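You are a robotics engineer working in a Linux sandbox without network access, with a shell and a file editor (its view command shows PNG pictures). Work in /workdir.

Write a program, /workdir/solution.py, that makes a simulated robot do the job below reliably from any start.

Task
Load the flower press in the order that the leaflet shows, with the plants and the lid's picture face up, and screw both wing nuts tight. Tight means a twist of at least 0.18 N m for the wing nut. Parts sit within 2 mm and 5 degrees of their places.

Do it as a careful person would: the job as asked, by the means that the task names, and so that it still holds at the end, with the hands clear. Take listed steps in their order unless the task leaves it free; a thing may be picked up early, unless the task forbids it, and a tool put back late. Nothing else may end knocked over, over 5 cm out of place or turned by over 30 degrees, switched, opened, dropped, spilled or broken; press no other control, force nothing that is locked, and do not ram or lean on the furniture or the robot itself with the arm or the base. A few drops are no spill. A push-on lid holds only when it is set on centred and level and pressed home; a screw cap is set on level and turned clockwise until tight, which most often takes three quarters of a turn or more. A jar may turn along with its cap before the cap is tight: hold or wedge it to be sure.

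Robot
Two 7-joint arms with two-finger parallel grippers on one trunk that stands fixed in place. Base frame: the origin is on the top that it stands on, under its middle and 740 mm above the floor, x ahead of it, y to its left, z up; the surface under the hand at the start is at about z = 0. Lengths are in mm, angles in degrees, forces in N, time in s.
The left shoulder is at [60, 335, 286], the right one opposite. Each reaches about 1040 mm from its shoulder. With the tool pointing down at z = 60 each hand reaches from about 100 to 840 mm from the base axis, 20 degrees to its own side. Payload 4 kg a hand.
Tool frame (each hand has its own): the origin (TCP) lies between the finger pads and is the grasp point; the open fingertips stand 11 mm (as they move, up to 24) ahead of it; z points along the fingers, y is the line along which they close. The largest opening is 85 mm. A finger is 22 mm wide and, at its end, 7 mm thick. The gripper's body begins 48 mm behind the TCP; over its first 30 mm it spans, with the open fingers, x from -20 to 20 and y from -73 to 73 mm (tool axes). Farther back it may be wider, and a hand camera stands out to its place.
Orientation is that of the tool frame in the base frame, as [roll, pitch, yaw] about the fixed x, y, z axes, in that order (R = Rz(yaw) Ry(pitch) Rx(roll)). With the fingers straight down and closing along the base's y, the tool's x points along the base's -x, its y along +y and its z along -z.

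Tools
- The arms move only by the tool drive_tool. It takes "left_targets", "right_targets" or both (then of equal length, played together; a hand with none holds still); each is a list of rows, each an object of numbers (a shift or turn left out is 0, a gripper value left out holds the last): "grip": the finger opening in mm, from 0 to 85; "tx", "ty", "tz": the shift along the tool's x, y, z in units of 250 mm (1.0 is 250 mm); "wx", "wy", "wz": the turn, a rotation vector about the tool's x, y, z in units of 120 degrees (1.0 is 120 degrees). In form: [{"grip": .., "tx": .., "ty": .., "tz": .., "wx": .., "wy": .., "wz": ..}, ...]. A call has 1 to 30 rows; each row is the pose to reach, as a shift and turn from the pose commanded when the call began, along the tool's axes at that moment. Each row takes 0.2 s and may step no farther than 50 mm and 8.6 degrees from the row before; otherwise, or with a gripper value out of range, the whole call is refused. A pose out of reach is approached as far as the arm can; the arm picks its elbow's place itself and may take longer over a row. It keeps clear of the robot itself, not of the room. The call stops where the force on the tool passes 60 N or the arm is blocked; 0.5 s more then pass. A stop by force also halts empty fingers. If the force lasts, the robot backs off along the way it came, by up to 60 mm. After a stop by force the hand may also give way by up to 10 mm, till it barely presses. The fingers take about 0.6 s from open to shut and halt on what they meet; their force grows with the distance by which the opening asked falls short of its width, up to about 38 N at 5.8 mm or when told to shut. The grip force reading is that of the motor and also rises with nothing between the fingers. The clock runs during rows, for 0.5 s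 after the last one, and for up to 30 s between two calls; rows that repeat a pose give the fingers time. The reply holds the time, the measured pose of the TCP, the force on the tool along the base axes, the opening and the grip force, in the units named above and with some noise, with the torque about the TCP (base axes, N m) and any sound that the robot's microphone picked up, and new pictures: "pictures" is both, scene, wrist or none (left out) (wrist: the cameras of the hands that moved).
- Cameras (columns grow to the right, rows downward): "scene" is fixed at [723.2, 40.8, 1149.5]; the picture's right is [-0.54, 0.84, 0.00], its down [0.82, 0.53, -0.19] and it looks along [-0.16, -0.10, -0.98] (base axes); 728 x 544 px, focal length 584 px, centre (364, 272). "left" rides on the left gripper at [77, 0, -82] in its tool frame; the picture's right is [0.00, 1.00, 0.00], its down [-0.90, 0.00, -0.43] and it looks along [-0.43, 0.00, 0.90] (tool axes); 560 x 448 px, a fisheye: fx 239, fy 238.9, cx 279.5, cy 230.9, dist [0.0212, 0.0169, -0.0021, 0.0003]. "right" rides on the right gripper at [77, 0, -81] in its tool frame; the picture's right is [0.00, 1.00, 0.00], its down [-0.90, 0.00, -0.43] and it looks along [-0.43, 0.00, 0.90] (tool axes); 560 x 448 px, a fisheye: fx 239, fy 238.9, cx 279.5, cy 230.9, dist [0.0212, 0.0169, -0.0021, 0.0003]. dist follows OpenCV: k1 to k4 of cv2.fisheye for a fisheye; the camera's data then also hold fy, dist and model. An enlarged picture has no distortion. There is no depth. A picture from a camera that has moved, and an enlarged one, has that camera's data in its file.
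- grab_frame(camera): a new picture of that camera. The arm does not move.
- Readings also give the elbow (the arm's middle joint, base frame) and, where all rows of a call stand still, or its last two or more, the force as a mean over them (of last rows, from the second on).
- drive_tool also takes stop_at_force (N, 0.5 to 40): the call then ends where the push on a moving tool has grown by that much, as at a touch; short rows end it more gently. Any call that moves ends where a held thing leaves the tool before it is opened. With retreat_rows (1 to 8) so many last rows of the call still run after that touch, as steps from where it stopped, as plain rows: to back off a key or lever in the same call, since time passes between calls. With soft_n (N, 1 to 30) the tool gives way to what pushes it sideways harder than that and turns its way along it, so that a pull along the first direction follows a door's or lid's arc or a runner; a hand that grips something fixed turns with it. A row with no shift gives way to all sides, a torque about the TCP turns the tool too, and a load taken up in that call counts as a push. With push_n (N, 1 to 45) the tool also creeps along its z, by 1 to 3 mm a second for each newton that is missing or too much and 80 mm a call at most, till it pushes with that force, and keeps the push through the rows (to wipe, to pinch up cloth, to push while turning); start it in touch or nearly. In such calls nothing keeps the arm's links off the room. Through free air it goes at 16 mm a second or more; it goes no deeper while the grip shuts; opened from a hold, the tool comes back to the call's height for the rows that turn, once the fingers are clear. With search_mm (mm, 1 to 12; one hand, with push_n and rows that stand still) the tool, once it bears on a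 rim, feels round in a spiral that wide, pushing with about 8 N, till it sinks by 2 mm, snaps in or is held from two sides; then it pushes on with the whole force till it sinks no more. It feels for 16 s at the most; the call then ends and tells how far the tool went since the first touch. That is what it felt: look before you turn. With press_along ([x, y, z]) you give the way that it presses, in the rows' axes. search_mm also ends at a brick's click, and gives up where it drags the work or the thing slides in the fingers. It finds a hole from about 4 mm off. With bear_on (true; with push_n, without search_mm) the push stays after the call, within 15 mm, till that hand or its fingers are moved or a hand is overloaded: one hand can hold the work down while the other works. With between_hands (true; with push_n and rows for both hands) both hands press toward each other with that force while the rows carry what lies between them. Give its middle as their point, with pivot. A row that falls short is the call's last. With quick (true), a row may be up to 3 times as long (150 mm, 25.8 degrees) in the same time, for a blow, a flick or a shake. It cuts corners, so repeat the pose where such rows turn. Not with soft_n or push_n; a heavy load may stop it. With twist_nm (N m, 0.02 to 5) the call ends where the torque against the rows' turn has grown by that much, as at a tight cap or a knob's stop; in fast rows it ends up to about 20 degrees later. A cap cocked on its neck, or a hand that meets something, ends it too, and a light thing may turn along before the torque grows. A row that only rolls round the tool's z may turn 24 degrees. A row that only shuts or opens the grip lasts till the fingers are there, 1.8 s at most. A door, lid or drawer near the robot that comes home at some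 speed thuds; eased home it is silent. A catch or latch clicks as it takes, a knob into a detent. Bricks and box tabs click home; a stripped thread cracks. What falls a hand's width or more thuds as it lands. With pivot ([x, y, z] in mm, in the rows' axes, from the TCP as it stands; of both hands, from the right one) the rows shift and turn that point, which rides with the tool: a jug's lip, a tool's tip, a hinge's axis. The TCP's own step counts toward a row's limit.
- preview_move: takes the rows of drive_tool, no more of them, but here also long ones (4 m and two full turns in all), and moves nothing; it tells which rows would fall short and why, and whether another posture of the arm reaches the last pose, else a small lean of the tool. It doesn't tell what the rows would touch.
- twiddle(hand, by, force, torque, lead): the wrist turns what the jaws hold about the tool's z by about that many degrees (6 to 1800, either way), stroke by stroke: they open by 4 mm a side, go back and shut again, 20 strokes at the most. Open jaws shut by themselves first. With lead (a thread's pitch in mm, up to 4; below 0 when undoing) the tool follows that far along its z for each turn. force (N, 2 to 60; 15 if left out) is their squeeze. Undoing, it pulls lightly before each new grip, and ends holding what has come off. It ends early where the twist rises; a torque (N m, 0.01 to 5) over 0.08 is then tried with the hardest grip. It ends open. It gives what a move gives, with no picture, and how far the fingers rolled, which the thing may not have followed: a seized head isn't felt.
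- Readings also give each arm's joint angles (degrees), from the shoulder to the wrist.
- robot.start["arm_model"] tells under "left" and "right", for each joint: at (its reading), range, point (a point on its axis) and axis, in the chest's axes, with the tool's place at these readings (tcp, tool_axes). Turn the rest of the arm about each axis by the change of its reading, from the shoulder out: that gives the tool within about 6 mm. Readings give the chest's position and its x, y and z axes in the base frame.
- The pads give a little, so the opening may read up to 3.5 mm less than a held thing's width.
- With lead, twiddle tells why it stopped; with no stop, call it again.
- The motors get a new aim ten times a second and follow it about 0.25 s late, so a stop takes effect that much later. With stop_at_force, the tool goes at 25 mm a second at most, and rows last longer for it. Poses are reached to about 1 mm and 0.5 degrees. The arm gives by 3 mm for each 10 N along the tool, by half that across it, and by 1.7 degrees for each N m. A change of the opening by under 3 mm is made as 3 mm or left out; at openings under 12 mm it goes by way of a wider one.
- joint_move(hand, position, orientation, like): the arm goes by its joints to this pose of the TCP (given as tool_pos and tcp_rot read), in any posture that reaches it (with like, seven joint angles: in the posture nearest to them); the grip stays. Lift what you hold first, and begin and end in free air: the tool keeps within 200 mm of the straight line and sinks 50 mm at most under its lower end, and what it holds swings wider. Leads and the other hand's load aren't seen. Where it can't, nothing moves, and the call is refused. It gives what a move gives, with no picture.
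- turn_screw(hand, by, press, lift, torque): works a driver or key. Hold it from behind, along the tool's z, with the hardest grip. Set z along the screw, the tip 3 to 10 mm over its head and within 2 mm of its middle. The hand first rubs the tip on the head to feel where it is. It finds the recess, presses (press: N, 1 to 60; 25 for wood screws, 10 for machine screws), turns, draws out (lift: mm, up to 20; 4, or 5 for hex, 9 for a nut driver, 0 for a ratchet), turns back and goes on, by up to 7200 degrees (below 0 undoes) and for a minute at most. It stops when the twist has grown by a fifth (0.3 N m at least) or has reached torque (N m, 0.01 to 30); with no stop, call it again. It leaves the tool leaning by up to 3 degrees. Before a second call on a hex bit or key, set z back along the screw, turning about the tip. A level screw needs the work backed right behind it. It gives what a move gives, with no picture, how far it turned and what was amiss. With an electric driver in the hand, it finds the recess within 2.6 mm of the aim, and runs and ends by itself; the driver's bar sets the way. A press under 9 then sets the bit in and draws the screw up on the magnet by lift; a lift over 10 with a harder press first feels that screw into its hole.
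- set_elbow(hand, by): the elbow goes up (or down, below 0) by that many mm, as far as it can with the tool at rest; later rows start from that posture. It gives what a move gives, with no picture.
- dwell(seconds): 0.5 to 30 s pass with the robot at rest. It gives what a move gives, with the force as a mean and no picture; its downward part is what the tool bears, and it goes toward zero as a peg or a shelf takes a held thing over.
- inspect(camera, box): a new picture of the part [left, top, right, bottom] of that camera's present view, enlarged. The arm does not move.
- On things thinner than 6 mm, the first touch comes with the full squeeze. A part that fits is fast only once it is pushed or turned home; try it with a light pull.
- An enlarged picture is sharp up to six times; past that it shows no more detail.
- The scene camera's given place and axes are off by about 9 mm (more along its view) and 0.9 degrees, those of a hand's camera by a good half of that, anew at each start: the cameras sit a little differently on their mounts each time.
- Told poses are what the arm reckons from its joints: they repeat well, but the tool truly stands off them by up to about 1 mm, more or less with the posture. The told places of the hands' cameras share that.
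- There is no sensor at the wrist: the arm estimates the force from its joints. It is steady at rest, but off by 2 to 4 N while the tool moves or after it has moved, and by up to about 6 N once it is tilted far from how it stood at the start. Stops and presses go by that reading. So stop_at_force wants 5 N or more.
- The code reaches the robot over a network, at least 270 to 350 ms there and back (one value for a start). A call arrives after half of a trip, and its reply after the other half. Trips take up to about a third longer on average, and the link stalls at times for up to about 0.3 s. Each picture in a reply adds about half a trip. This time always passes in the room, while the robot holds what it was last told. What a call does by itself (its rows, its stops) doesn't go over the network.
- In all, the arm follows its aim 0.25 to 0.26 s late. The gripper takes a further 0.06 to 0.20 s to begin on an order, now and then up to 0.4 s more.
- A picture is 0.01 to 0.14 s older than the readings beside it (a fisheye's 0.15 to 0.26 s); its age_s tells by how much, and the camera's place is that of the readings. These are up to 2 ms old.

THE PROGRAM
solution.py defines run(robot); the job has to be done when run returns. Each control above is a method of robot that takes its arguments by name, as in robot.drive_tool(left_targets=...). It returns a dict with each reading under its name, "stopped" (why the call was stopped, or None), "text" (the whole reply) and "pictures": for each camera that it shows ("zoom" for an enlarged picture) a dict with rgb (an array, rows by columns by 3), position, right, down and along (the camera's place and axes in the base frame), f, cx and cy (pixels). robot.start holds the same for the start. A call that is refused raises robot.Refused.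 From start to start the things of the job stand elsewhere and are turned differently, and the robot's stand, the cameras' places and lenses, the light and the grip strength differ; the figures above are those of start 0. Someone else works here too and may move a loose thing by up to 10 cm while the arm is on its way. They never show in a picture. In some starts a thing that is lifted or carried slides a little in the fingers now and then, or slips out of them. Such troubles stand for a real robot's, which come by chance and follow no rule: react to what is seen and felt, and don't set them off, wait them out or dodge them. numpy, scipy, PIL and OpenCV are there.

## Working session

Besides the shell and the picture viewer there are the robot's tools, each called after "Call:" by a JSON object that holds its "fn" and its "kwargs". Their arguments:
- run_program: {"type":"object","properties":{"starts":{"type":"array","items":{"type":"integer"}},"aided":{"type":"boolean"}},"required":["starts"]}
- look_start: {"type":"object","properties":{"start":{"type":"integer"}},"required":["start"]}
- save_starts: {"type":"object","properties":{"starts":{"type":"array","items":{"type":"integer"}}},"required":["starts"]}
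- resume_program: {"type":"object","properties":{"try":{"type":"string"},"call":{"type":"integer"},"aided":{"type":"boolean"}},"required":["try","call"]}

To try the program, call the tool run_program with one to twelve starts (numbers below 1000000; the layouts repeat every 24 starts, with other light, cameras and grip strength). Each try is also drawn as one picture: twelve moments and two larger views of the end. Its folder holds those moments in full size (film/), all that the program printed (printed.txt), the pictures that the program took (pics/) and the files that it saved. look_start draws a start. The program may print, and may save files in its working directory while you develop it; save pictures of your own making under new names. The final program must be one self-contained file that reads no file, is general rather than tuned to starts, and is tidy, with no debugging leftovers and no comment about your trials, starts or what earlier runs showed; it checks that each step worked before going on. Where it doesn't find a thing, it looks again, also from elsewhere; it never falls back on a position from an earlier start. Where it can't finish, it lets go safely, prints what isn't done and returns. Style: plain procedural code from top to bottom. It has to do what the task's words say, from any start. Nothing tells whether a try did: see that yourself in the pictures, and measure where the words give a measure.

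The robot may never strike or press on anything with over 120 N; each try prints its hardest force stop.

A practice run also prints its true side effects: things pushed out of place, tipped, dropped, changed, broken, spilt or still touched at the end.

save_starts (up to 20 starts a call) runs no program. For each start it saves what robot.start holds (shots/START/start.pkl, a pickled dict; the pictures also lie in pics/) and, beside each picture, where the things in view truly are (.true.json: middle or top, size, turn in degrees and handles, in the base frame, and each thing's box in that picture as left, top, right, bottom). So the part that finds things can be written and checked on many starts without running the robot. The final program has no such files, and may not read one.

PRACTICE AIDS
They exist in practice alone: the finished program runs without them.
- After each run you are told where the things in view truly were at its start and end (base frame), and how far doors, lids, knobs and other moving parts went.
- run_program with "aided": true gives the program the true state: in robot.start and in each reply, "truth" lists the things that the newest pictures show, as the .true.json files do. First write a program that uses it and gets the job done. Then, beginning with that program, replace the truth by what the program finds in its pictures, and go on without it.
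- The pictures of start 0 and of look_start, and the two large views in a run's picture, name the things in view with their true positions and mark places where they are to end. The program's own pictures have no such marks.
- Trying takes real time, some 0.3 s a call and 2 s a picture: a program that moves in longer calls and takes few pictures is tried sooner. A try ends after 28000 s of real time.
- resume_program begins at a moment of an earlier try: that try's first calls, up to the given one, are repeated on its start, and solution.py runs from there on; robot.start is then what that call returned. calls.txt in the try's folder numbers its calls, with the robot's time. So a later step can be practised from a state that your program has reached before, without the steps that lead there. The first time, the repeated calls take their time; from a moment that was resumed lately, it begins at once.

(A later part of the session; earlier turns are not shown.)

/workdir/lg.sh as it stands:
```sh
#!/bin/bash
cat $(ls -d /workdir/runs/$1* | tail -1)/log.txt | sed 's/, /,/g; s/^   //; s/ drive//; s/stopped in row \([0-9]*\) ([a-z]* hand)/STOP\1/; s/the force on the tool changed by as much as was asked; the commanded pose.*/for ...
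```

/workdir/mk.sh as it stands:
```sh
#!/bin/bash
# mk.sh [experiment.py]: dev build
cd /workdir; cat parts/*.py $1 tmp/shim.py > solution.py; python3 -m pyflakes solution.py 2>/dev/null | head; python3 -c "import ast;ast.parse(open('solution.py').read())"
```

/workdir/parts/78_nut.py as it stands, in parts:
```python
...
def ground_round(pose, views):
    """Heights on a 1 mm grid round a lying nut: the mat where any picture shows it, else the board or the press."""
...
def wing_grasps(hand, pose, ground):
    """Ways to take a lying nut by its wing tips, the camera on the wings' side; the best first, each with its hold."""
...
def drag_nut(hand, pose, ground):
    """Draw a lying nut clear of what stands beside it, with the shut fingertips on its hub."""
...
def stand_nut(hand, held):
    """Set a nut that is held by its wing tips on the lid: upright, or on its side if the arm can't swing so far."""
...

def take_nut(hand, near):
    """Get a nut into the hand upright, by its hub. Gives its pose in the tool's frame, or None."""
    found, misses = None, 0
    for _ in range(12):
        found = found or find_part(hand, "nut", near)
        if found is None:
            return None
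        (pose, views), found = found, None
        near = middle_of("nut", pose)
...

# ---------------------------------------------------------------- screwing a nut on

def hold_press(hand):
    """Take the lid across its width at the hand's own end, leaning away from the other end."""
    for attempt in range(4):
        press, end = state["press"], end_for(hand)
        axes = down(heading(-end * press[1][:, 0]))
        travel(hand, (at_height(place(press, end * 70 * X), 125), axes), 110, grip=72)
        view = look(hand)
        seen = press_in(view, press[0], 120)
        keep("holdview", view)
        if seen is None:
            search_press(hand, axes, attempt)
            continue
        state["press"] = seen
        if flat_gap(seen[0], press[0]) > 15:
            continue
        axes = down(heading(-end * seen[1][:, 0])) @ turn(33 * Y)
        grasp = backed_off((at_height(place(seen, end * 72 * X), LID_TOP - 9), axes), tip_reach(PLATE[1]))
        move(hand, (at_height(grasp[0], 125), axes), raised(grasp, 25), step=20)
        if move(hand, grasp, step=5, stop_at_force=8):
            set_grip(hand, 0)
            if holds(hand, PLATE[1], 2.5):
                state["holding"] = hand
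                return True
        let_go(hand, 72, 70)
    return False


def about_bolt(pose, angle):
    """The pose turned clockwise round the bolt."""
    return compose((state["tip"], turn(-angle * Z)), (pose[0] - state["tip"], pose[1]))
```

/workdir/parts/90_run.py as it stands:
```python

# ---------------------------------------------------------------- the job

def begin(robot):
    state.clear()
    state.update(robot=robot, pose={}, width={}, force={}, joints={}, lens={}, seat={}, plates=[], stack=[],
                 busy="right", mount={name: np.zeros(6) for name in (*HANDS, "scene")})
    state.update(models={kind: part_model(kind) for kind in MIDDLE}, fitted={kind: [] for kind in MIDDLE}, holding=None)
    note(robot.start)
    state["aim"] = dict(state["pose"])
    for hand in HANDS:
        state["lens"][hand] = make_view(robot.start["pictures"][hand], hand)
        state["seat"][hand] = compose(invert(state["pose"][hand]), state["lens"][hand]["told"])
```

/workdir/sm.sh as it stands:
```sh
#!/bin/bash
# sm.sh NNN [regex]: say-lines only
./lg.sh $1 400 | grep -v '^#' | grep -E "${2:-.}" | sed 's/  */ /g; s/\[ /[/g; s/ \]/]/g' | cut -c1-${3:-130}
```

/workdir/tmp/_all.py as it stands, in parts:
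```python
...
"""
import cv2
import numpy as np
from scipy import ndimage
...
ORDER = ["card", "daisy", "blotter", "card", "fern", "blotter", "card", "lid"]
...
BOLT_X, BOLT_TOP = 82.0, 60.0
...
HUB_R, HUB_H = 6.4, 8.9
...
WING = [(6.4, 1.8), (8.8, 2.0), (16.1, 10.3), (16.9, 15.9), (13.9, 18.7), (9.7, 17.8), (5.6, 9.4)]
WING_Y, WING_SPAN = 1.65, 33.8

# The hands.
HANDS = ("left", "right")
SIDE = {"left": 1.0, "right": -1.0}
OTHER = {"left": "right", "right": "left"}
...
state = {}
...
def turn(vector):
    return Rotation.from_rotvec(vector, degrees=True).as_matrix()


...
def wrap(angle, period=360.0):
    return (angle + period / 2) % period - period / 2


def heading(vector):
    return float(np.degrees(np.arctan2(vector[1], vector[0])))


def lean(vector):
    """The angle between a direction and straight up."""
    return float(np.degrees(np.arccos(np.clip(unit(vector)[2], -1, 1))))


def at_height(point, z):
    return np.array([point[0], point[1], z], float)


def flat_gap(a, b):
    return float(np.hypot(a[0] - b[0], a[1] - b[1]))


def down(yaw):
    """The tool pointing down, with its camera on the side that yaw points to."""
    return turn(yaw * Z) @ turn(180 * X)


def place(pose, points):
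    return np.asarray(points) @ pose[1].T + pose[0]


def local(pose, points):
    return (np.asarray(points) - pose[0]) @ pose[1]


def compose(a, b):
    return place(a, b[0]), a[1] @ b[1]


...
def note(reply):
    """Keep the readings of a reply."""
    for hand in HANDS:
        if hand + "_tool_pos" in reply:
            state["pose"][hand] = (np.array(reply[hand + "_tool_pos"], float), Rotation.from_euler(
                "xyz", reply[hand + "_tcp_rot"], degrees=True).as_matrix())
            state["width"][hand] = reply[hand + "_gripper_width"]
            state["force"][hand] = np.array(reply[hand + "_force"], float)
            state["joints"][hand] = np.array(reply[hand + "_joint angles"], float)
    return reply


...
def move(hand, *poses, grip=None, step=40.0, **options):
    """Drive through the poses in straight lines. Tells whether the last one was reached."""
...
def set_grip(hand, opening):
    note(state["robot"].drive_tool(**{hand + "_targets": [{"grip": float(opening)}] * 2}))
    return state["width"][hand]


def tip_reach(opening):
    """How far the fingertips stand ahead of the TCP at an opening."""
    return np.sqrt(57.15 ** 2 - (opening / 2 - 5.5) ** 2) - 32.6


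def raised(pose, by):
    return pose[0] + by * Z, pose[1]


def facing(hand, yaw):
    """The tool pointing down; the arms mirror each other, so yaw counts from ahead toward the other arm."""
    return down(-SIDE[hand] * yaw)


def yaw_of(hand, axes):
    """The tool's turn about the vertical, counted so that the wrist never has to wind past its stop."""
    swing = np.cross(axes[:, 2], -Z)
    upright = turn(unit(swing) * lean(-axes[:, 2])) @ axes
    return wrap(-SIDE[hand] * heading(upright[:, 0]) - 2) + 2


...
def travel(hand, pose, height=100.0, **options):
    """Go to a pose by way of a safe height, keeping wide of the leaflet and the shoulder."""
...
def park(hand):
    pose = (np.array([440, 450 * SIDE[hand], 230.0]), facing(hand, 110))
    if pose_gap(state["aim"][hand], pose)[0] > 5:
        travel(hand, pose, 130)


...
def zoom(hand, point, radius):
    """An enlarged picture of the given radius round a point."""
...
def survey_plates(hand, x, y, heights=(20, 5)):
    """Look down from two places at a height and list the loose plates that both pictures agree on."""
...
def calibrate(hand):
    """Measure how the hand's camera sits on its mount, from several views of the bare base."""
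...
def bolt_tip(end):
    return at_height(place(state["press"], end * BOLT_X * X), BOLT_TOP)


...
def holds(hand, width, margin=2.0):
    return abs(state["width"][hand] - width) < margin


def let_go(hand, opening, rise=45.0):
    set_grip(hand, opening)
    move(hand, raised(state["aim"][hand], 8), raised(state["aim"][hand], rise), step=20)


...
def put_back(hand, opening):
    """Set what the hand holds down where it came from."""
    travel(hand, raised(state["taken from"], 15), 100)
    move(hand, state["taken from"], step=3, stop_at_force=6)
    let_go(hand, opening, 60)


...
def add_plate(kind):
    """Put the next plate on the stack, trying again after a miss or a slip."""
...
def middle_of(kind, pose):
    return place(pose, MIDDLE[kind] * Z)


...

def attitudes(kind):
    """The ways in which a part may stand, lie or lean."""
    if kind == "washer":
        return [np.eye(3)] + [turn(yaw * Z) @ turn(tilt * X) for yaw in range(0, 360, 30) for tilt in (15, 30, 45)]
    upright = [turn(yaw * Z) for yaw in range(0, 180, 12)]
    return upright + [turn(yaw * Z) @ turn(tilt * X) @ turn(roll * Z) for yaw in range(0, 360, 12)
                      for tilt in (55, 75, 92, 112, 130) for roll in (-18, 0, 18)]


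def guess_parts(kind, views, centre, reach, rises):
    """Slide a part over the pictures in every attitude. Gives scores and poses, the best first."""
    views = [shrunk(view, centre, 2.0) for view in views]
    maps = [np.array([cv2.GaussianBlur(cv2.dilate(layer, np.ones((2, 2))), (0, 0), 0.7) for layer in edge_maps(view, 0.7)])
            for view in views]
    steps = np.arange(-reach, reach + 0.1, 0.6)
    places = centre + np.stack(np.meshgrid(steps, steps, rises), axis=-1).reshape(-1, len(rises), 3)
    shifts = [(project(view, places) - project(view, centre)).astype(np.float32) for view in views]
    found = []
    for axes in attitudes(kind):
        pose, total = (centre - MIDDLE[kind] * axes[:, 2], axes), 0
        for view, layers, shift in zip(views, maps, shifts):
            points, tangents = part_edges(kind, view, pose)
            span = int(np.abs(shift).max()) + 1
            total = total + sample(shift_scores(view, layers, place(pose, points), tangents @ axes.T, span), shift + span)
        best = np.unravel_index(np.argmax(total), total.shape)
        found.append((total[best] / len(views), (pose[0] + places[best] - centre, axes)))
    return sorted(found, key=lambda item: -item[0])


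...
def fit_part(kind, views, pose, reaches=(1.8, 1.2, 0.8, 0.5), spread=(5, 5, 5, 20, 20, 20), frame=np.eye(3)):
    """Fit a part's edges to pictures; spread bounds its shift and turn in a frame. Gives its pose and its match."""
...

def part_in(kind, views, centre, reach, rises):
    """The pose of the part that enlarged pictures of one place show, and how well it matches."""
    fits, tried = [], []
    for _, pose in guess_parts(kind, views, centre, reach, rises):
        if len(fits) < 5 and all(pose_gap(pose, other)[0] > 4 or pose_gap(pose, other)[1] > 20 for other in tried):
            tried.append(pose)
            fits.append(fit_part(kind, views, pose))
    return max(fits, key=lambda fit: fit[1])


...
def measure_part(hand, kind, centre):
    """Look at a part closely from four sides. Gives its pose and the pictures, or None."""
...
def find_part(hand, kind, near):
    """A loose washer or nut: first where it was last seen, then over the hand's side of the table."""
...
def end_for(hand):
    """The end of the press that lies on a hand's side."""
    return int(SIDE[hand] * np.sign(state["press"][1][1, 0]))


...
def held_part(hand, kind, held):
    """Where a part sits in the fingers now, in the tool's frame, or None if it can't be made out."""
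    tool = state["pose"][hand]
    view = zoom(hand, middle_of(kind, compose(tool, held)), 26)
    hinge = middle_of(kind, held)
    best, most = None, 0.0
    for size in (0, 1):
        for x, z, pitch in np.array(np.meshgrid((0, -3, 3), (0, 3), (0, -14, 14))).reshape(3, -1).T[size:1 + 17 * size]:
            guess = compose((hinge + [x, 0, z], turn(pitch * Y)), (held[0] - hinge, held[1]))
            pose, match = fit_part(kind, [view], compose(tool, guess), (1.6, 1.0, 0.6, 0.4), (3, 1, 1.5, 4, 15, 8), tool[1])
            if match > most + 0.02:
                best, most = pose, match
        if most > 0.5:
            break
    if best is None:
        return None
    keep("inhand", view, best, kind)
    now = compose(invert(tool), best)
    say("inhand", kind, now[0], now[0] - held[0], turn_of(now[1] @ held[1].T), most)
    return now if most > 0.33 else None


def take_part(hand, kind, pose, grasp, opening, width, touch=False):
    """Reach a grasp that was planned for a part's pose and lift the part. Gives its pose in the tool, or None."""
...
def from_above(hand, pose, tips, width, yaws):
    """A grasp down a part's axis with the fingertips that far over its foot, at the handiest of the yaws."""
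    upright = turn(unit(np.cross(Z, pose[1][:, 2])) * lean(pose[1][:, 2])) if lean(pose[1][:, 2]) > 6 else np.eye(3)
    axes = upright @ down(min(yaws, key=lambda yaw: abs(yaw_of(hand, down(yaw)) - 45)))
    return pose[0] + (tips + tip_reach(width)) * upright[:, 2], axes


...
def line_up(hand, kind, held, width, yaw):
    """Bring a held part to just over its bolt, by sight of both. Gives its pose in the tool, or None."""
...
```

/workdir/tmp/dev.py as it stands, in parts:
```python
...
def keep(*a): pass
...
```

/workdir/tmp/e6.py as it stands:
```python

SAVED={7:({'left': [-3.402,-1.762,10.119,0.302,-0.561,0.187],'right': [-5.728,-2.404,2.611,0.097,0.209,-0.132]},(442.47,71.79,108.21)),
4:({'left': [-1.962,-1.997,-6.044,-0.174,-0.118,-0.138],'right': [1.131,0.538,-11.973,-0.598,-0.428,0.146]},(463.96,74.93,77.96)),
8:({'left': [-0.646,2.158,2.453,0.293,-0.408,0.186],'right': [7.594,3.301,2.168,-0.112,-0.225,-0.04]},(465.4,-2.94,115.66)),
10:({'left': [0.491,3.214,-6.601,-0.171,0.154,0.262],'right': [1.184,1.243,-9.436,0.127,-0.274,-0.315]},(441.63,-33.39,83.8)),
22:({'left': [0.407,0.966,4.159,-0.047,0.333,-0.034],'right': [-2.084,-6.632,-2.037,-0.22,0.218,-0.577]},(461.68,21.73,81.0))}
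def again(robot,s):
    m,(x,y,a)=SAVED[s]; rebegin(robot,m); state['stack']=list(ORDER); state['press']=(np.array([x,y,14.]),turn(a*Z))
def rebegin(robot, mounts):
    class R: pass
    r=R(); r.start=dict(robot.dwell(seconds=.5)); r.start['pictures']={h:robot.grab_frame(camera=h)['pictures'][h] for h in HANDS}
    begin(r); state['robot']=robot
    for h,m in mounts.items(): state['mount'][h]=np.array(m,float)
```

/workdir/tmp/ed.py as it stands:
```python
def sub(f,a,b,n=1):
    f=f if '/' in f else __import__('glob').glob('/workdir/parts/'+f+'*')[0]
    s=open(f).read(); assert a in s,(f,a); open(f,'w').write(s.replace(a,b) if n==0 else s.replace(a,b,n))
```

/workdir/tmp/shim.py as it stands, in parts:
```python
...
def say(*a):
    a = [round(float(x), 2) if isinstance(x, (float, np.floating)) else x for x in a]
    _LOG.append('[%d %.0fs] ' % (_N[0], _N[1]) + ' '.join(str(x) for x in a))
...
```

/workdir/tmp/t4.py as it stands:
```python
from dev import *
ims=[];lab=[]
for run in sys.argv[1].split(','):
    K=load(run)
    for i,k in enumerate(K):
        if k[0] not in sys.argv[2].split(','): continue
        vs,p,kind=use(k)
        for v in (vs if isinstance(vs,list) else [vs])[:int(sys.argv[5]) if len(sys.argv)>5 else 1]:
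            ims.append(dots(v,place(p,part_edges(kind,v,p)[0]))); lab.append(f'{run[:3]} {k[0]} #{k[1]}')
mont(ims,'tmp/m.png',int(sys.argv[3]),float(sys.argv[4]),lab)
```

```bash
cd /workdir
python3 - <<'E'
import sys; sys.path.insert(0,'tmp')
from ed import sub
s=open('parts/78_nut.py').read()
a=s.index('def take_nut'); b=s.index('# ---------------------------------------------------------------- screwing a nut on')
hold=s[s.index('def hold_press'):s.index('def about_bolt')]
s=s[:a]+'''def upright_nut(hand, near):
    """The pose of a nut that stands upright, after standing it up if it lay; or None."""
    found, misses = None, 0
    for _ in range(12):
        found = found or find_part(hand, "nut", near)
        if found is None:
            return None
        pose, views = found
        if lean(pose[1][:, 2]) < 30:
            return pose
        near, ground = middle_of("nut", pose), ground_round(pose, views)
        grasps = wing_grasps(hand, pose, ground)
        keep("ground", ground, pose, grasps[:1])
        if not grasps or grasps[0][1] < 1.6 or misses == 2:
            say("drag", grasps and grasps[0][1])
            drag_nut(hand, pose, ground)
            misses = 0
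        else:
            grasp, hold, touch = grasps[0]
            say("wings", hold, touch, lean(-grasp[1][:, 2]), yaw_of(hand, grasp[1]), local(grasp, place(pose, WING[3][1] * Z)))
            held = take_part(hand, "nut", pose, grasp, 41, WING_SPAN - 1, touch)
            misses = misses + 1 if held is None else 0
            if held is not None:
                near = stand_nut(hand, held)
            if near is None:
                if state["width"][hand] > 5:
                    put_back(hand, 44)
                near = at_height(state["pose"][hand][0], 12)
        found = measure_part(hand, "nut", near)
    return None

'''
open('parts/78_nut.py','w').write(s)
open('parts/80_screw.py','w').write('''
# ---------------------------------------------------------------- screwing a nut on

'''+hold+'''def release_press():
    hand, state["holding"] = state["holding"], None
    if hand is not None:
        let_go(hand, 72, 70)


def twist(hand, angle, step, **options):
    """Turn the tool clockwise round the bolt. Tells whether it went the whole way."""
    position, axes = state["aim"][hand]
    turns = [turn(-part * Z) for part in np.linspace(0, angle, int(angle / step) + 1)[1:]]
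    return move(hand, *[(state["tip"] + spin @ (position - state["tip"]), spin @ axes) for spin in turns],
                twist_nm=STOP_TWIST, **options)


def start_nut(hand, held):
    """Set a held nut on its bolt and give it a first turn under a light push."""
    held = line_up(hand, "nut", held, state["width"][hand], 5 - 135 * SIDE[hand])
    if held is None:
        return False
    move(hand, raised(state["aim"][hand], -8), step=1, stop_at_force=5)
    say("touch", place(state["pose"][hand], held[0]) - state["tip"])
    twist(hand, 270, 7.5, push_n=5)
    say("started", place(state["pose"][hand], held[0]) - state["tip"])
    set_grip(hand, WINGS_CLEAR)
    state["aim"][hand] = state["pose"][hand]
    return True


def nut_on_bolt(hand):
    """See the nut on the hand's bolt from two sides. Gives its pose, or None."""
    tip, views = bolt_tip(end_for(hand)), []
    for yaw in (5 + 135 * SIDE[hand], 5 - 45 * SIDE[hand]):
        travel(hand, (at_height(tip, 105), facing(hand, yaw)), 105, grip=WINGS_CLEAR)
        views.append(zoom(hand, tip + 4 * Z, 28))
    pose, match = part_in("nut", views, tip + 4 * Z, 5, np.arange(-4.5, 4.6, 1.5), upright=True)
    keep("on", views, pose, "nut")
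    say("on bolt", pose[0] - tip, heading(pose[1][:, 0]), lean(pose[1][:, 2]), match)
    return pose if match > 0.38 and pose[0][2] < BOLT_TOP else None


def stroke(hand, height, yaw, push):
    """Take the nut by its wings and turn it by half a turn. Gives the twist that it held against the hand, in N m."""
    grasp = (at_height(state["tip"], height + 11 + tip_reach(0)), facing(hand, yaw))
    travel(hand, grasp, 0)
    if set_grip(hand, 0) < 1.5:
        set_grip(hand, WINGS_CLEAR)
        return 0.0
    free = twist(hand, 180, 8 if height > NUT_SEAT + 2 else 5, **({"push_n": 4} if push else {}))
    loaded = state["moment"][hand][2]
    set_grip(hand, WINGS_CLEAR)
    if push:
        state["aim"][hand] = state["pose"][hand]
    say("stroke", height, free, loaded - state["moment"][hand][2])
    return 0.0 if free else loaded - state["moment"][hand][2]


def tighten(hand):
    """Run the nut down its bolt till it is tight, and see that it sits on the washer."""
    torque = 0.0
    for _ in range(10):
        pose = nut_on_bolt(hand)
        if pose is None:
            return False
        if torque > TIGHT:
            return pose[0][2] < NUT_SEAT + 1.8
        state["tip"], height = at_height(pose[0], BOLT_TOP), pose[0][2]
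        yaw = yaw_of(hand, down(heading(pose[1][:, 0])))
        for _ in range(6):
            yaw = wrap(yaw - 5 + 75 * SIDE[hand], 180) + 5 - 75 * SIDE[hand]
            torque = stroke(hand, height, yaw, height > BOLT_TOP - 3.2)
            if torque > TIGHT:
                break
            height, yaw = max(height - PITCH / 2, NUT_SEAT), yaw_of(hand, state["pose"][hand][1])
    return False


def add_nut(hand):
    """Screw a nut tight on the bolt on a hand's side, trying again after a miss or a slip."""
    near = None
    for _ in range(7):
        pose, held = upright_nut(hand, near), None
        if pose is None:
            return False
        near, yaw = middle_of("nut", pose), heading(pose[1][:, 0])
        if flat_gap(pose[0], bolt_tip(end_for(hand))) > 4:
            held = take_part(hand, "nut", pose, from_above(hand, pose, 2.2, 2 * HUB_R, (yaw, yaw + 180)), 22, 2 * HUB_R)
            if held is None:
                continue
        park(hand)
        tight = hold_press(OTHER[hand]) and (held is None or start_nut(hand, held)) and tighten(hand)
        release_press()
        if tight:
            return True
        park(OTHER[hand])
        if holds(hand, 2 * HUB_R, 3.2):
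            put_back(hand, 22)
        near = state["pose"][hand][0]
    return False

''')
sub('10','WING_Y, WING_SPAN = 1.65, 33.8\n','WING_Y, WING_SPAN, WINGS_CLEAR = 1.65, 33.8, 45.0\nPITCH, NUT_SEAT = 0.8, 52.0\n\n# Twists in N m: a turn ends at the first, and the nut counts as tight over the second (the task asks for 0.18).\nSTOP_TWIST, TIGHT = 0.45, 0.3\n')
sub('30','''            state["force"][hand] = np.array(reply[hand + "_force"], float)\n''','''            state["moment"][hand] = np.array(reply[hand + "_moment"], float)\n''')
sub('90','force={}','moment={}')
sub('72','def attitudes(kind):\n    """The ways in which a part may stand, lie or lean."""','def attitudes(kind, upright):\n    """The ways in which a part may stand and, unless it is known to be upright, lie or lean."""')
sub('72','''        return [np.eye(3)] + [turn(yaw * Z) @ turn(tilt * X) for yaw in range(0, 360, 30) for tilt in (15, 30, 45)]
    upright = [turn(yaw * Z) for yaw in range(0, 180, 12)]
    return upright + [turn(yaw * Z) @ turn(tilt * X) @ turn(roll * Z) for yaw in range(0, 360, 12)
                      for tilt in (55, 75, 92, 112, 130) for roll in (-18, 0, 18)]''','''        return [np.eye(3)] + [turn(yaw * Z) @ turn(tilt * X) for yaw in range(0, 360, 30) for tilt in (15, 30, 45)]
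    lying = [turn(yaw * Z) @ turn(tilt * X) @ turn(roll * Z) for yaw in range(0, 360, 12)
             for tilt in (55, 75, 92, 112, 130) for roll in (-18, 0, 18)]
    return [turn(yaw * Z) for yaw in range(0, 180, 6)] + ([] if upright else lying)''')
sub('72','def guess_parts(kind, views, centre, reach, rises):','def guess_parts(kind, views, centre, reach, rises, upright):')
sub('72','for axes in attitudes(kind):','for axes in attitudes(kind, upright):')
sub('72','def part_in(kind, views, centre, reach, rises):','def part_in(kind, views, centre, reach, rises, upright=False):')
sub('72','guess_parts(kind, views, centre, reach, rises):\n        if','guess_parts(kind, views, centre, reach, rises, upright):\n        if')
# held part: stay with the pose at the grasp unless the picture says otherwise
sub('76','''    best, most = None, 0.0
    for size in (0, 1):
        for x, z, pitch in np.array(np.meshgrid((0, -3, 3), (0, 3), (0, -14, 14))).reshape(3, -1).T[size:1 + 17 * size]:
            guess = compose((hinge + [x, 0, z], turn(pitch * Y)), (held[0] - hinge, held[1]))
            pose, match = fit_part(kind, [view], compose(tool, guess), (1.6, 1.0, 0.6, 0.4), (3, 1, 1.5, 4, 15, 8), tool[1])
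            if match > most + 0.02:
                best, most = pose, match
        if most > 0.5:
            break
    if best is None:
        return None
''','''    reaches = (1.6, 1.0, 0.6, 0.4)
    best, most = fit_part(kind, [view], compose(tool, held), reaches, (1, 1, 0.1, 0.5, 0.5, 8), tool[1])
    say("  firm", most)
    for count, (x, z, pitch) in enumerate(product((0, -3, 3), (0, 3), (0, -14, 14))):
        if count == 1 and most > 0.5:
            break
        guess = compose((hinge + [x, 0, z], turn(pitch * Y)), (held[0] - hinge, held[1]))
        pose, match = fit_part(kind, [view], compose(tool, guess), reaches, (3, 1, 1.5, 4, 15, 8), tool[1])
        if match > most + 0.03:
            best, most = pose, match
''')
sub('10','import cv2\n','from itertools import product\n\nimport cv2\n')
s=open('parts/90_run.py').read().rstrip()+'''


def do_job():
    """Go through the leaflet's steps. Gives what isn't done, or None."""
    if not all(calibrate(hand) for hand in HANDS):
        return "the base of the press wasn't found; nothing is loaded"
    survey_plates("right", 470, -290)
    for count, kind in enumerate(ORDER):
        if not add_plate(kind):
            return "not loaded: " + ", ".join(ORDER[count:]) + ", the washers and the nuts"
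        state["stack"].append(kind)
    return fasten()


def fasten():
    for kind, add in (("washer", add_washer), ("nut", add_nut)):
        for hand in HANDS:
            if not add(hand):
                return f"the {hand} {kind} and the steps after it"
            state["fitted"][kind].append(end_for(hand))
            say("DONE", kind, hand)
    return None


def clear_hands():
    """Set down what is still held and take both hands away."""
    release_press()
    for hand in HANDS:
        park(hand)


def run(robot):
    begin(robot)
    left = do_job()
    clear_hands()
    say("END", left)
    print("The press is loaded and both wing nuts are tight." if left is None else "Not done: " + left + ".")
'''
open('parts/90_run.py','w').write(s)
E
cat > tmp/e7.py <<'E'
def run(robot):
    x,y=robot.start['left_tool_pos'][:2]
    again(robot,START)
    say('END',fasten()); clear_hands()
E
echo "START=4" > tmp/st.py; ./mk.sh "tmp/e6.py tmp/st.py tmp/e7.py"
```

```text
(no output)
```

Call:
{"fn": "resume_program", "kwargs": {"try": "016_start4", "call": 298}}

```text
start 4: the program ran to its end; ended at 1539 s after 562 calls; force stops 0; side effects: none; picture: runs/021_start4/film.png
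truly, at the start (base frame, mm): flower press base middle [464.0, 74.0, 30.0], turned 78.0 degrees; corrugated card middle [423.0, -233.0, 20.0], turned 91.0 degrees; daisy sheet middle [587.0, -229.0, 20.0], turned 91.0 degrees; blotter middle [341.0, -235.0, 20.0], turned 91.0 degrees; corrugated card middle [578.0, 313.0, 20.0], turned 90.0 degrees; fern sheet middle [414.0, 313.0, 20.0], turned 90.0 degrees; blotter middle [496.0, 313.0, 20.0], turned 90.0 degrees; corrugated card middle [505.0, -231.0, 20.0], turned 91.0 degrees; press lid middle [260.0, 360.0, 17.0], turned 152.0 degrees; brass washer middle [552.0, -363.0, 20.0], turned 91.0 degrees; brass washer middle [540.0, 446.0, 20.0], turned 90.0 degrees; wing nut middle [521.0, -375.0, 16.0], turned -82.0 degrees; wing nut middle [385.0, 475.0, 9.0], turned 6.0 degrees; fern sheet board middle [455.0, 340.0, 11.0], turned 90.0 degrees; daisy sheet board middle [465.0, -259.0, 11.0], turned 91.0 degrees; flower press leaflet middle [174.0, 4.0, 133.0], turned 93.0 degrees
truly, at the end (base frame, mm): flower press base middle [485.0, 71.0, 30.0], turned 84.0 degrees; corrugated card middle [485.0, 70.0, 26.0], turned 83.0 degrees; blotter middle [485.0, 71.0, 22.0], turned 83.0 degrees; corrugated card middle [485.0, 70.0, 36.0], turned 83.0 degrees; fern sheet middle [484.0, 71.0, 29.0], turned 83.0 degrees; blotter middle [485.0, 70.0, 32.0], turned 84.0 degrees; corrugated card middle [486.0, 70.0, 16.0], turned 83.0 degrees; press lid middle [485.0, 70.0, 44.0], turned 83.0 degrees; brass washer middle [476.0, -11.0, 51.0], turned 100.0 degrees; brass washer middle [494.0, 152.0, 51.0], turned 93.0 degrees; wing nut middle [520.0, -373.0, 15.0], turned -82.0 degrees; wing nut middle [494.0, 152.0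, 62.0], turned 99.0 degrees; fern sheet board middle [455.0, 337.0, 11.0], turned 90.0 degrees; daisy sheet board middle [465.0, -259.0, 11.0], turned 91.0 degrees
```

```bash
cd /workdir; ./sm.sh 021_start4 . 150
```

```text
[6 419s] try washer [386. 474. 12.] 0.33
[7 419s] try washer [540. 448. 12.] 0.79
[15 432s] part washer [539.35 446.47 19.15] 1.16 -0.55 0.73
[18 438s] check washer [0.25 0.01 -0.] 0.76
[23 445s] reached True [0.09 0.37 0.22]
[27 453s] firm 0.72
[27 453s] inhand washer [-0.4 0.27 21.64] [-0.25 0.24 -0.01] [1.37 1.38 -3.77] 0.75
[28 453s] bolt [-0.44 0.08 0.] 0.71
[36 464s] firm 0.64
[36 464s] inhand washer [-0.15 0.87 21.64] [0.25 0.59 0.] [0.01 -0.06 -2.06] 0.64
[36 464s] washer foot [-0.89 -0.37 -6.73]
[40 469s] bolt [-0.51 -0. 0.] 0.67
[41 469s] washer on [-0.42 0.07 -1.7] 3.45 0.67
[41 469s] DONE washer left
[45 477s] try washer [517. -371. 12.] 0.35
[46 477s] try washer [553. -362. 12.] 0.75
[54 489s] part washer [552.3 -363.12 19.6] 1.42 -1.42 0.72
[57 494s] check washer [0.11 -0.06 -0.] 0.75
[59 498s] reached True [-0.33 -0.17 0.17]
[63 506s] firm 0.71
[63 506s] inhand washer [-0.14 0.94 21.71] [-0.39 0.97 -0.] [-0.07 0.02 -1.65] 0.71
[64 506s] bolt [0.91 -0.98 0.] 0.71
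[72 517s] firm 0.68
[72 517s] inhand washer [0.17 0.54 21.71] [0.31 -0.4 0.] [-0.06 0.01 -1.14] 0.68
[72 517s] washer foot [0.29 0.29 -6.69]
[76 523s] bolt [0.46 -0.8 0.] 0.73
[77 523s] washer on [-0.14 0.05 -1.45] 9.86 0.6
[77 523s] DONE washer right
[81 531s] try nut [385. 475. 12.] 0.67
[89 544s] part nut [384.3 476.23 8.56] 73.62 -2.67 0.65
[89 544s] wings 1.79 True 0.0 83.65 [0. 0. 22.4]
[92 552s] check nut [0.14 0.28 -0.1] 0.63
[95 558s] reached True [-0.29 -1.28 1.81]
[100 567s] bolt [-0.65 0.21 0.] 0.66
[101 567s] firm 0.25
[101 567s] inhand nut [-12. 2.51 26.78] [3.03 2.41 1.66] [-1.59 5.12 -3.15] 0.7
[101 567s] stand 68.33 [481.98 143.74 71.19] 0.0
[103 575s] stood [-0.28 0.06 -2.09]
[113 589s] part nut [480.61 123.94 58.01] 0.24 0.15 0.62
[116 599s] check nut [-0.13 -0.78 0.] 0.6
[119 604s] reached True [-0.33 0.13 0.85]
[125 617s] press? [463.34 75.42 49.9] 1.0 0.09
[132 633s] firm 0.6
[132 633s] inhand nut [1.25 0.65 25.92] [0.9 0.66 0.03] [-0.06 0.23 0.27] 0.6
[133 633s] bolt [1.2 -0.37 0.] 0.71
[140 645s] touch [0.12 0.4 -1.52]
[143 655s] started [-0.48 -0.59 -2.33]
[149 666s] on bolt [1.11 0.12 -3.85] 42.29 5.18 0.4
[154 683s] stroke 56.15 True 0.02
[160 704s] stroke 55.75 True 0.03
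[166 726s] stroke 55.35 True 0.02
[172 747s] stroke 54.95 True 0.02
[178 769s] stroke 54.55 True 0.03
[184 791s] stroke 54.15 True 0.02
[189 800s] on bolt [1.34 1.36 -6.28] 42.2 2.73 0.37
[197 816s] try nut [564.3 259.3 12.] 0.33
[198 816s] try nut [343.3 255.3 12.] 0.28
[199 816s] try nut [399.3 256.3 12.] 0.28
[200 816s] try nut [608.3 198.3 12.] 0.26
[201 816s] try nut [485.3 256.3 12.] 0.28
[202 816s] try nut [463.02 76.81 55.] 0.29
[203 816s] try nut [479.39 155.4 55.] 0.66
[211 839s] part nut [481.28 156.25 63.68] 0.18 0.01 0.62
[214 851s] press? [463.66 75.16 50.12] 1.0 0.09
[222 870s] on bolt [1.06 0.58 -5.3] 41.81 2.52 0.56
[227 889s] stroke 54.7 True -0.07
[233 911s] stroke 54.3 True 0.07
[239 930s] stroke 53.9 True 0.02
[245 952s] stroke 53.5 True 0.27
[250 968s] stroke 53.1 False 0.06
[254 973s] stroke 52.7 False -0.2
[260 986s] on bolt [0.68 0.56 -6.71] 159.55 0.97 0.55
[265 997s] stroke 53.29 False -0.3
[269 1002s] stroke 52.89 False -0.49
[273 1008s] stroke 52.49 False -0.34
[277 1014s] stroke 52.09 False -0.21
[281 1020s] stroke 52.0 False -0.33
[285 1026s] stroke 52.0 False -0.26
[292 1043s] on bolt [5.02 -0.98 -6.49] 145.06 1.86 0.55
[297 1054s] stroke 53.51 False -0.21
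[301 1060s] stroke 53.11 False -0.06
[305 1066s] stroke 52.71 False 0.11
[309 1077s] stroke 52.31 False 0.02
[314 1090s] stroke 52.0 False 0.3
[319 1101s] on bolt [6.08 -0.96 -1.47] 73.27 10.46 0.18
[327 1118s] try nut [563.8 258.4 12.] 0.33
[328 1118s] try nut [343.8 254.4 12.] 0.3
[329 1118s] try nut [399.8 256.4 12.] 0.32
[330 1118s] try nut [607.8 194.4 12.] 0.26
[331 1118s] try nut [483.8 254.4 12.] 0.29
[332 1118s] try nut [496.66 149.65 55.] 0.61
[340 1138s] part nut [497.09 150.38 61.19] 0.25 0.14 0.61
[343 1148s] check nut [0.04 -0.09 0.01] 0.56
[347 1154s] reached True [-0.73 0.7 -0.66]
[375 1203s] try nut [564.3 258.5 12.] 0.32
[376 1203s] try nut [609.3 196.5 12.] 0.25
[377 1203s] try nut [486.3 -38.5 12.] 0.35
[378 1203s] try nut [483.3 254.5 12.] 0.31
[379 1203s] try nut [429.3 255.5 12.] 0.29
[380 1203s] try nut [495.19 150.67 55.] 0.64
[388 1224s] part nut [495.28 151.09 61.34] 0.44 0.37 0.63
[391 1232s] check nut [-0.01 -0.21 0.] 0.62
[393 1236s] reached True [0.07 -0.17 0.28]
[421 1285s] try nut [507.9 72.5 12.] 0.3
[422 1285s] try nut [510.9 58.5 12.] 0.28
[423 1285s] try nut [607.9 198.5 12.] 0.31
[424 1285s] try nut [563.9 259.5 12.] 0.32
[425 1285s] try nut [520.9 -38.5 12.] 0.38
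[426 1285s] try nut [493.9 151.66 55.] 0.64
[434 1306s] part nut [494.18 150.84 61.43] 0.41 0.37 0.62
[437 1315s] check nut [-0.15 0. 0.01] 0.6
[442 1323s] reached True [0.05 -0.35 -0.13]
[470 1370s] try nut [504.8 55.8 12.] 0.27
[471 1370s] try nut [606.8 198.8 12.] 0.32
[472 1370s] try nut [564.8 257.8 12.] 0.31
[473 1370s] try nut [398.8 255.8 12.] 0.26
[474 1370s] try nut [611.8 102.8 12.] 0.31
[475 1370s] try nut [494.25 151.7 55.] 0.67
[483 1391s] part nut [493.89 150.59 61.57] 0.37 0.33 0.6
[486 1400s] check nut [0.37 -0.24 -0.01] 0.6
[488 1404s] reached True [0.02 0.4 0.61]
[515 1451s] try nut [487.7 -36.5 12.] 0.44
[516 1451s] try nut [606.7 199.5 12.] 0.36
[517 1451s] try nut [563.7 257.5 12.] 0.31
[518 1451s] try nut [398.7 254.5 12.] 0.26
[519 1451s] try nut [343.7 253.5 12.] 0.29
[520 1451s] try nut [486.78 71.13 55.] 0.29
[521 1451s] try nut [493.35 154.01 55.] 0.66
[529 1475s] part nut [493.57 151.8 61.35] 0.13 -0.11 0.61
[532 1483s] check nut [-0.16 0.12 -0.] 0.6
[537 1491s] reached True [-0.06 -0.52 0.3]
[561 1536s] END the left nut and the steps after it
```

```bash
cd /workdir && ls -ld --time-style=full-iso runs/01[4-9]*/log.txt runs/02*/log.txt | awk '{print $7,$9}' | cut -c1-8,19-; ls -l --time-style=full-iso runs/021_start4/pics | awk '{print $7,$9}' | cut -c1-8,19- | sed -n '2p;100p;200p;300p;$p'; ls runs/021_start4; ls runs/021_start4/pics | wc -l; for r in 016_start4 016_start7 021_start4; do awk '{n[$4]++} END{for(k in n) printf "%s:%d ",k,n[k]; print $2}' runs/$r/calls.txt; done
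```

```text
03:48:50 runs/014_start7/log.txt
04:04:25 runs/015_start22/log.txt
04:05:06 runs/015_start4/log.txt
04:07:46 runs/015_start7/log.txt
04:21:32 runs/016_start10/log.txt
04:21:21 runs/016_start4/log.txt
04:22:34 runs/016_start7/log.txt
04:24:24 runs/016_start8/log.txt
04:49:03 runs/017_start7/log.txt
05:08:57 runs/018_start7/log.txt
05:34:41 runs/019_start7/log.txt
05:51:54 runs/020_start7/log.txt
07:26:52 runs/021_start4/log.txt
00:00:00 339_zoom.json
00:00:00 541_zoom.json
00:00:00 744_zoom.json
00:00:00 868_right.json
00:00:00 920_right.png
calls.txt
film
film.png
keep.pkl
log.txt
pics
printed.txt
solution.py
344
drive_tool:189 inspect:93 grab_frame:55 474.5
drive_tool:202 inspect:98 grab_frame:65 517.4
drive_tool:556 inspect:199 grab_frame:104 dwell:1 1539.1
```

```bash
cd /workdir && ./lg.sh 021_start4 400 | sed -E "s/ J\[[-0-9,]*,([-0-9]+)\]/ J\1/; s/\{'twist_nm': 0.45\}/T/; s/the torque grew.*//" | awk '/^#235 /,/^#290 /' | cut -c1-170
```

```text
#235 l [480.9,157.1,86.5] [180.0,0.3,41.4] F[1.2,2.3,-0.8] M[-0.34,0.11,-0.15] w44.8/0.0 J-68  
#236 l [481.7,156.5,87.3] [-179.9,-0.1,41.4] F[3.9,1.2,1.6] M[-0.26,0.06,-0.13] w3.2/37.9 J-68  
#237 l [481.1,155.5,86.8] [179.9,0.0,-53.7] F[1.0,-2.8,-0.9] M[-0.26,0.27,-0.01] w3.2/37.6 J7 T 
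#238 l [480.2,155.7,86.7] [179.7,-0.1,-139.1] F[-1.4,-1.6,-0.1] M[-0.11,0.04,-0.03] w3.2/37.7 J76 T 
#239 l [481.1,156.8,86.5] [179.7,-0.1,-138.6] F[0.3,-0.4,-1.4] M[-0.05,0.02,-0.05] w44.8/0.1 J76  
[239 930s] stroke 53.9 True 0.02
#240 l [481.3,156.7,86.7] [179.8,0.3,-41.3] F[1.4,1.3,-1.2] M[-0.16,0.11,-0.15] w44.8/0.0 J-4  
#241 l [481.8,157.4,86.7] [-179.9,0.1,41.4] F[1.1,0.1,-1.4] M[0.11,-0.03,-0.22] w44.8/0.1 J-69  
#242 l [481.8,157.2,86.7] [-179.9,0.1,41.4] F[1.7,0.0,-1.4] M[-0.05,0.07,-0.23] w3.2/37.6 J-69  
#243 l [481.0,155.3,86.5] [179.8,0.1,-58.9] F[-0.3,-4.3,-0.8] M[0.05,0.26,0.0] w3.2/37.5 J10 T 
#244 l [480.9,155.5,86.3] [-179.9,0.0,-138.4] F[-0.7,-1.0,0.1] M[-0.16,-0.02,0.13] w3.6/38.2 J75 T 
#245 l [481.3,157.4,86.0] [-179.9,-0.1,-139.0] F[1.5,1.5,-0.3] M[-0.12,0.15,-0.14] w44.8/0.0 J76  
[245 952s] stroke 53.5 True 0.27
#246 l [481.6,157.3,85.9] [179.7,0.0,-41.5] F[1.8,1.3,-0.4] M[-0.15,0.25,-0.15] w44.8/0.1 J-3  
#247 l [480.9,157.2,85.3] [-180.0,0.3,40.8] F[0.7,1.6,0.3] M[-0.21,0.25,0.02] w44.8/0.0 J-68  
#248 l [481.6,157.1,86.3] [180.0,0.3,41.0] F[1.2,1.4,0.1] M[-0.21,0.21,0.07] w3.6/37.3 J-69  
#249 l [481.3,156.2,86.1] [179.7,0.0,-18.7] F[1.7,0.8,-0.3] M[-0.22,-0.22,-0.01] w3.6/37.6 J-21 T STOP13: 
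#250 l [481.4,156.2,86.1] [179.7,0.0,-18.7] F[0.8,1.5,-0.3] M[-0.14,0.15,-0.07] w44.8/0.0 J-21  
[250 968s] stroke 53.1 False 0.06
#251 l [481.4,156.0,88.8] [-179.8,0.0,-18.7] F[1.2,0.9,-1.8] M[-0.07,0.14,-0.12] w44.8/0.1 J-22  
#252 l [481.7,155.9,87.8] [-179.8,0.0,-18.6] F[2.0,1.3,-0.1] M[-0.09,0.53,-0.13] w3.2/37.6 J-22  
#253 l [482.1,155.8,87.8] [-179.9,0.0,-20.7] F[-0.4,-0.4,-1.1] M[0.04,-0.05,-0.33] w3.6/37.9 J-20 T STOP2: 
#254 l [482.6,155.6,87.7] [-179.9,0.0,-20.2] F[0.6,0.0,-1.2] M[0.03,0.06,-0.13] w44.8/0.1 J-20  
[254 973s] stroke 52.7 False -0.2
#255 l [481.3,155.3,104.7] [-180.0,0.1,-116.0] F[0.9,0.5,0.2] M[-0.16,0.05,-0.1] w44.8/0.1 J59  
#256 l [480.8,155.3,105.2] [-179.9,0.2,-139.7] F[0.5,1.1,-0.4] M[-0.19,0.09,-0.05] w44.8/0.2 J78  
#258 l [481.2,155.4,105.7] [179.8,-0.1,-42.1] F[1.3,0.7,-0.5] M[-0.01,0.14,-0.13] w44.8/0.1 J-1  
#259 l [480.9,155.3,105.3] [179.9,0.2,40.2] F[1.1,1.6,0.3] M[-0.12,0.11,-0.11] w44.8/0.1 J-67  
[260 986s] on bolt [ 0.68  0.56 -6.71] 159.55 0.97 0.55
#261 l [481.2,156.2,91.4] [179.8,0.2,135.9] F[1.3,2.0,-1.1] M[-0.15,0.15,-0.08] w44.8/0.0 J-144  
#262 l [481.6,155.5,89.0] [179.7,0.3,159.9] F[1.0,1.1,0.1] M[-0.1,0.13,-0.02] w44.8/0.1 J-163  
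#263 l [481.5,156.0,88.8] [179.7,0.3,159.5] F[0.5,1.5,0.7] M[-0.18,-0.08,-0.2] w3.6/37.5 J-162  
#264 l [481.9,155.9,88.8] [179.8,0.3,155.9] F[-0.1,2.0,-1.8] M[-0.18,0.06,-0.47] w3.6/37.5 J-159 T STOP3: 
#265 l [482.5,156.0,88.6] [179.8,0.2,156.5] F[0.9,1.5,-2.0] M[-0.13,0.28,-0.17] w44.8/0.1 J-160  
[265 997s] stroke 53.29 False -0.3
#266 l [481.4,156.0,87.9] [179.8,0.2,157.0] F[0.9,0.4,-1.1] M[-0.05,0.26,-0.19] w44.8/0.0 J-160  
#267 l [480.9,156.1,87.7] [179.8,0.1,156.5] F[1.4,2.1,-0.9] M[0.16,0.34,-0.45] w3.6/38.1 J-160  
#268 l [482.4,155.7,87.2] [179.8,0.1,152.4] F[-1.4,3.5,0.1] M[-0.24,0.02,-0.62] w3.6/37.8 J-156 T STOP3: 
#269 l [483.4,155.8,87.6] [179.8,0.2,153.4] F[0.9,2.3,-0.5] M[-0.26,0.06,-0.13] w44.8/0.1 J-157  
[269 1002s] stroke 52.89 False -0.49
#270 l [481.4,156.1,88.5] [179.8,0.2,154.4] F[2.0,2.1,-1.7] M[-0.21,0.3,-0.04] w44.8/0.0 J-158  
#271 l [481.2,156.2,88.2] [179.8,0.1,153.9] F[0.4,1.6,-0.2] M[-0.06,0.32,-0.32] w3.6/37.2 J-157  
#272 l [481.8,155.9,88.2] [179.8,0.1,151.2] F[-0.3,1.1,-0.3] M[-0.07,-0.15,-0.28] w3.6/37.9 J-155 T STOP3: 
#273 l [482.8,156.0,88.6] [179.8,0.1,151.7] F[2.0,1.6,-1.1] M[-0.26,0.18,0.06] w44.8/0.1 J-156  
[273 1008s] stroke 52.49 False -0.34
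#274 l [481.5,156.2,87.5] [179.8,0.1,152.2] F[2.8,2.2,-1.0] M[-0.4,0.32,0.05] w44.8/0.0 J-156  
#275 l [481.3,156.3,87.4] [179.9,0.0,151.7] F[1.4,3.2,0.3] M[-0.25,0.59,-0.33] w3.6/37.8 J-155  
#276 l [481.8,156.2,87.4] [179.9,0.0,148.8] F[1.7,1.6,0.0] M[0.03,0.4,-0.22] w3.6/37.6 J-153 T STOP3: 
#277 l [482.4,156.1,87.3] [179.9,0.0,149.4] F[1.0,1.5,0.2] M[-0.16,0.13,-0.01] w44.8/0.0 J-153  
[277 1014s] stroke 52.09 False -0.21
#278 l [481.2,156.1,87.4] [179.9,0.0,149.9] F[2.2,0.6,-0.3] M[-0.04,0.28,-0.04] w44.8/0.1 J-154  
#279 l [481.1,156.3,87.2] [179.9,0.0,149.4] F[0.5,1.6,0.5] M[0.1,0.48,-0.31] w3.6/37.4 J-154  
#280 l [481.6,156.2,87.2] [179.8,-0.1,146.3] F[-1.0,2.1,-0.9] M[-0.23,-0.05,-0.35] w3.6/37.9 J-151 T STOP3: 
#281 l [481.7,156.1,87.1] [179.8,-0.1,146.9] F[0.6,1.2,-1.6] M[-0.14,0.08,-0.02] w44.8/0.1 J-151  
[281 1020s] stroke 52.0 False -0.33
#282 l [481.7,156.0,87.1] [179.8,-0.1,147.4] F[1.2,1.4,-1.3] M[-0.08,0.22,0.0] w44.8/0.1 J-152  
#283 l [481.5,156.2,86.9] [179.8,-0.1,146.9] F[0.6,1.2,-0.8] M[0.21,0.54,-0.24] w3.6/37.8 J-151  
#284 l [482.2,156.4,86.7] [179.7,0.0,143.8] F[-0.2,1.3,-1.4] M[-0.07,0.22,-0.29] w3.6/37.0 J-149 T STOP3: 
#285 l [482.3,156.3,86.6] [179.7,0.0,144.4] F[1.0,1.3,-1.3] M[-0.15,0.25,-0.03] w44.8/0.2 J-149  
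[285 1026s] stroke 52.0 False -0.26
#286 l [481.8,156.3,105.3] [-179.9,0.0,49.5] F[0.9,1.2,-0.9] M[-0.22,0.16,-0.11] w44.8/0.1 J-72  
#287 l [482.0,155.9,105.5] [179.9,0.0,-45.0] F[1.0,1.0,-0.2] M[-0.16,0.09,-0.03] w44.8/0.1 J3  
#288 l [480.7,155.2,105.4] [-179.8,0.0,-139.5] F[1.6,1.5,-1.0] M[-0.25,0.21,-0.13] w44.8/0.0 J80  
#290 l [480.7,155.8,105.5] [179.7,0.0,-42.0] F[1.8,0.9,-0.5] M[-0.11,0.33,-0.08] w44.8/0.0 J1  
```

```bash
cd /workdir
python3 tmp/t4.py 021_start4 on 6 0.42 2
```

```text
(no output)
```

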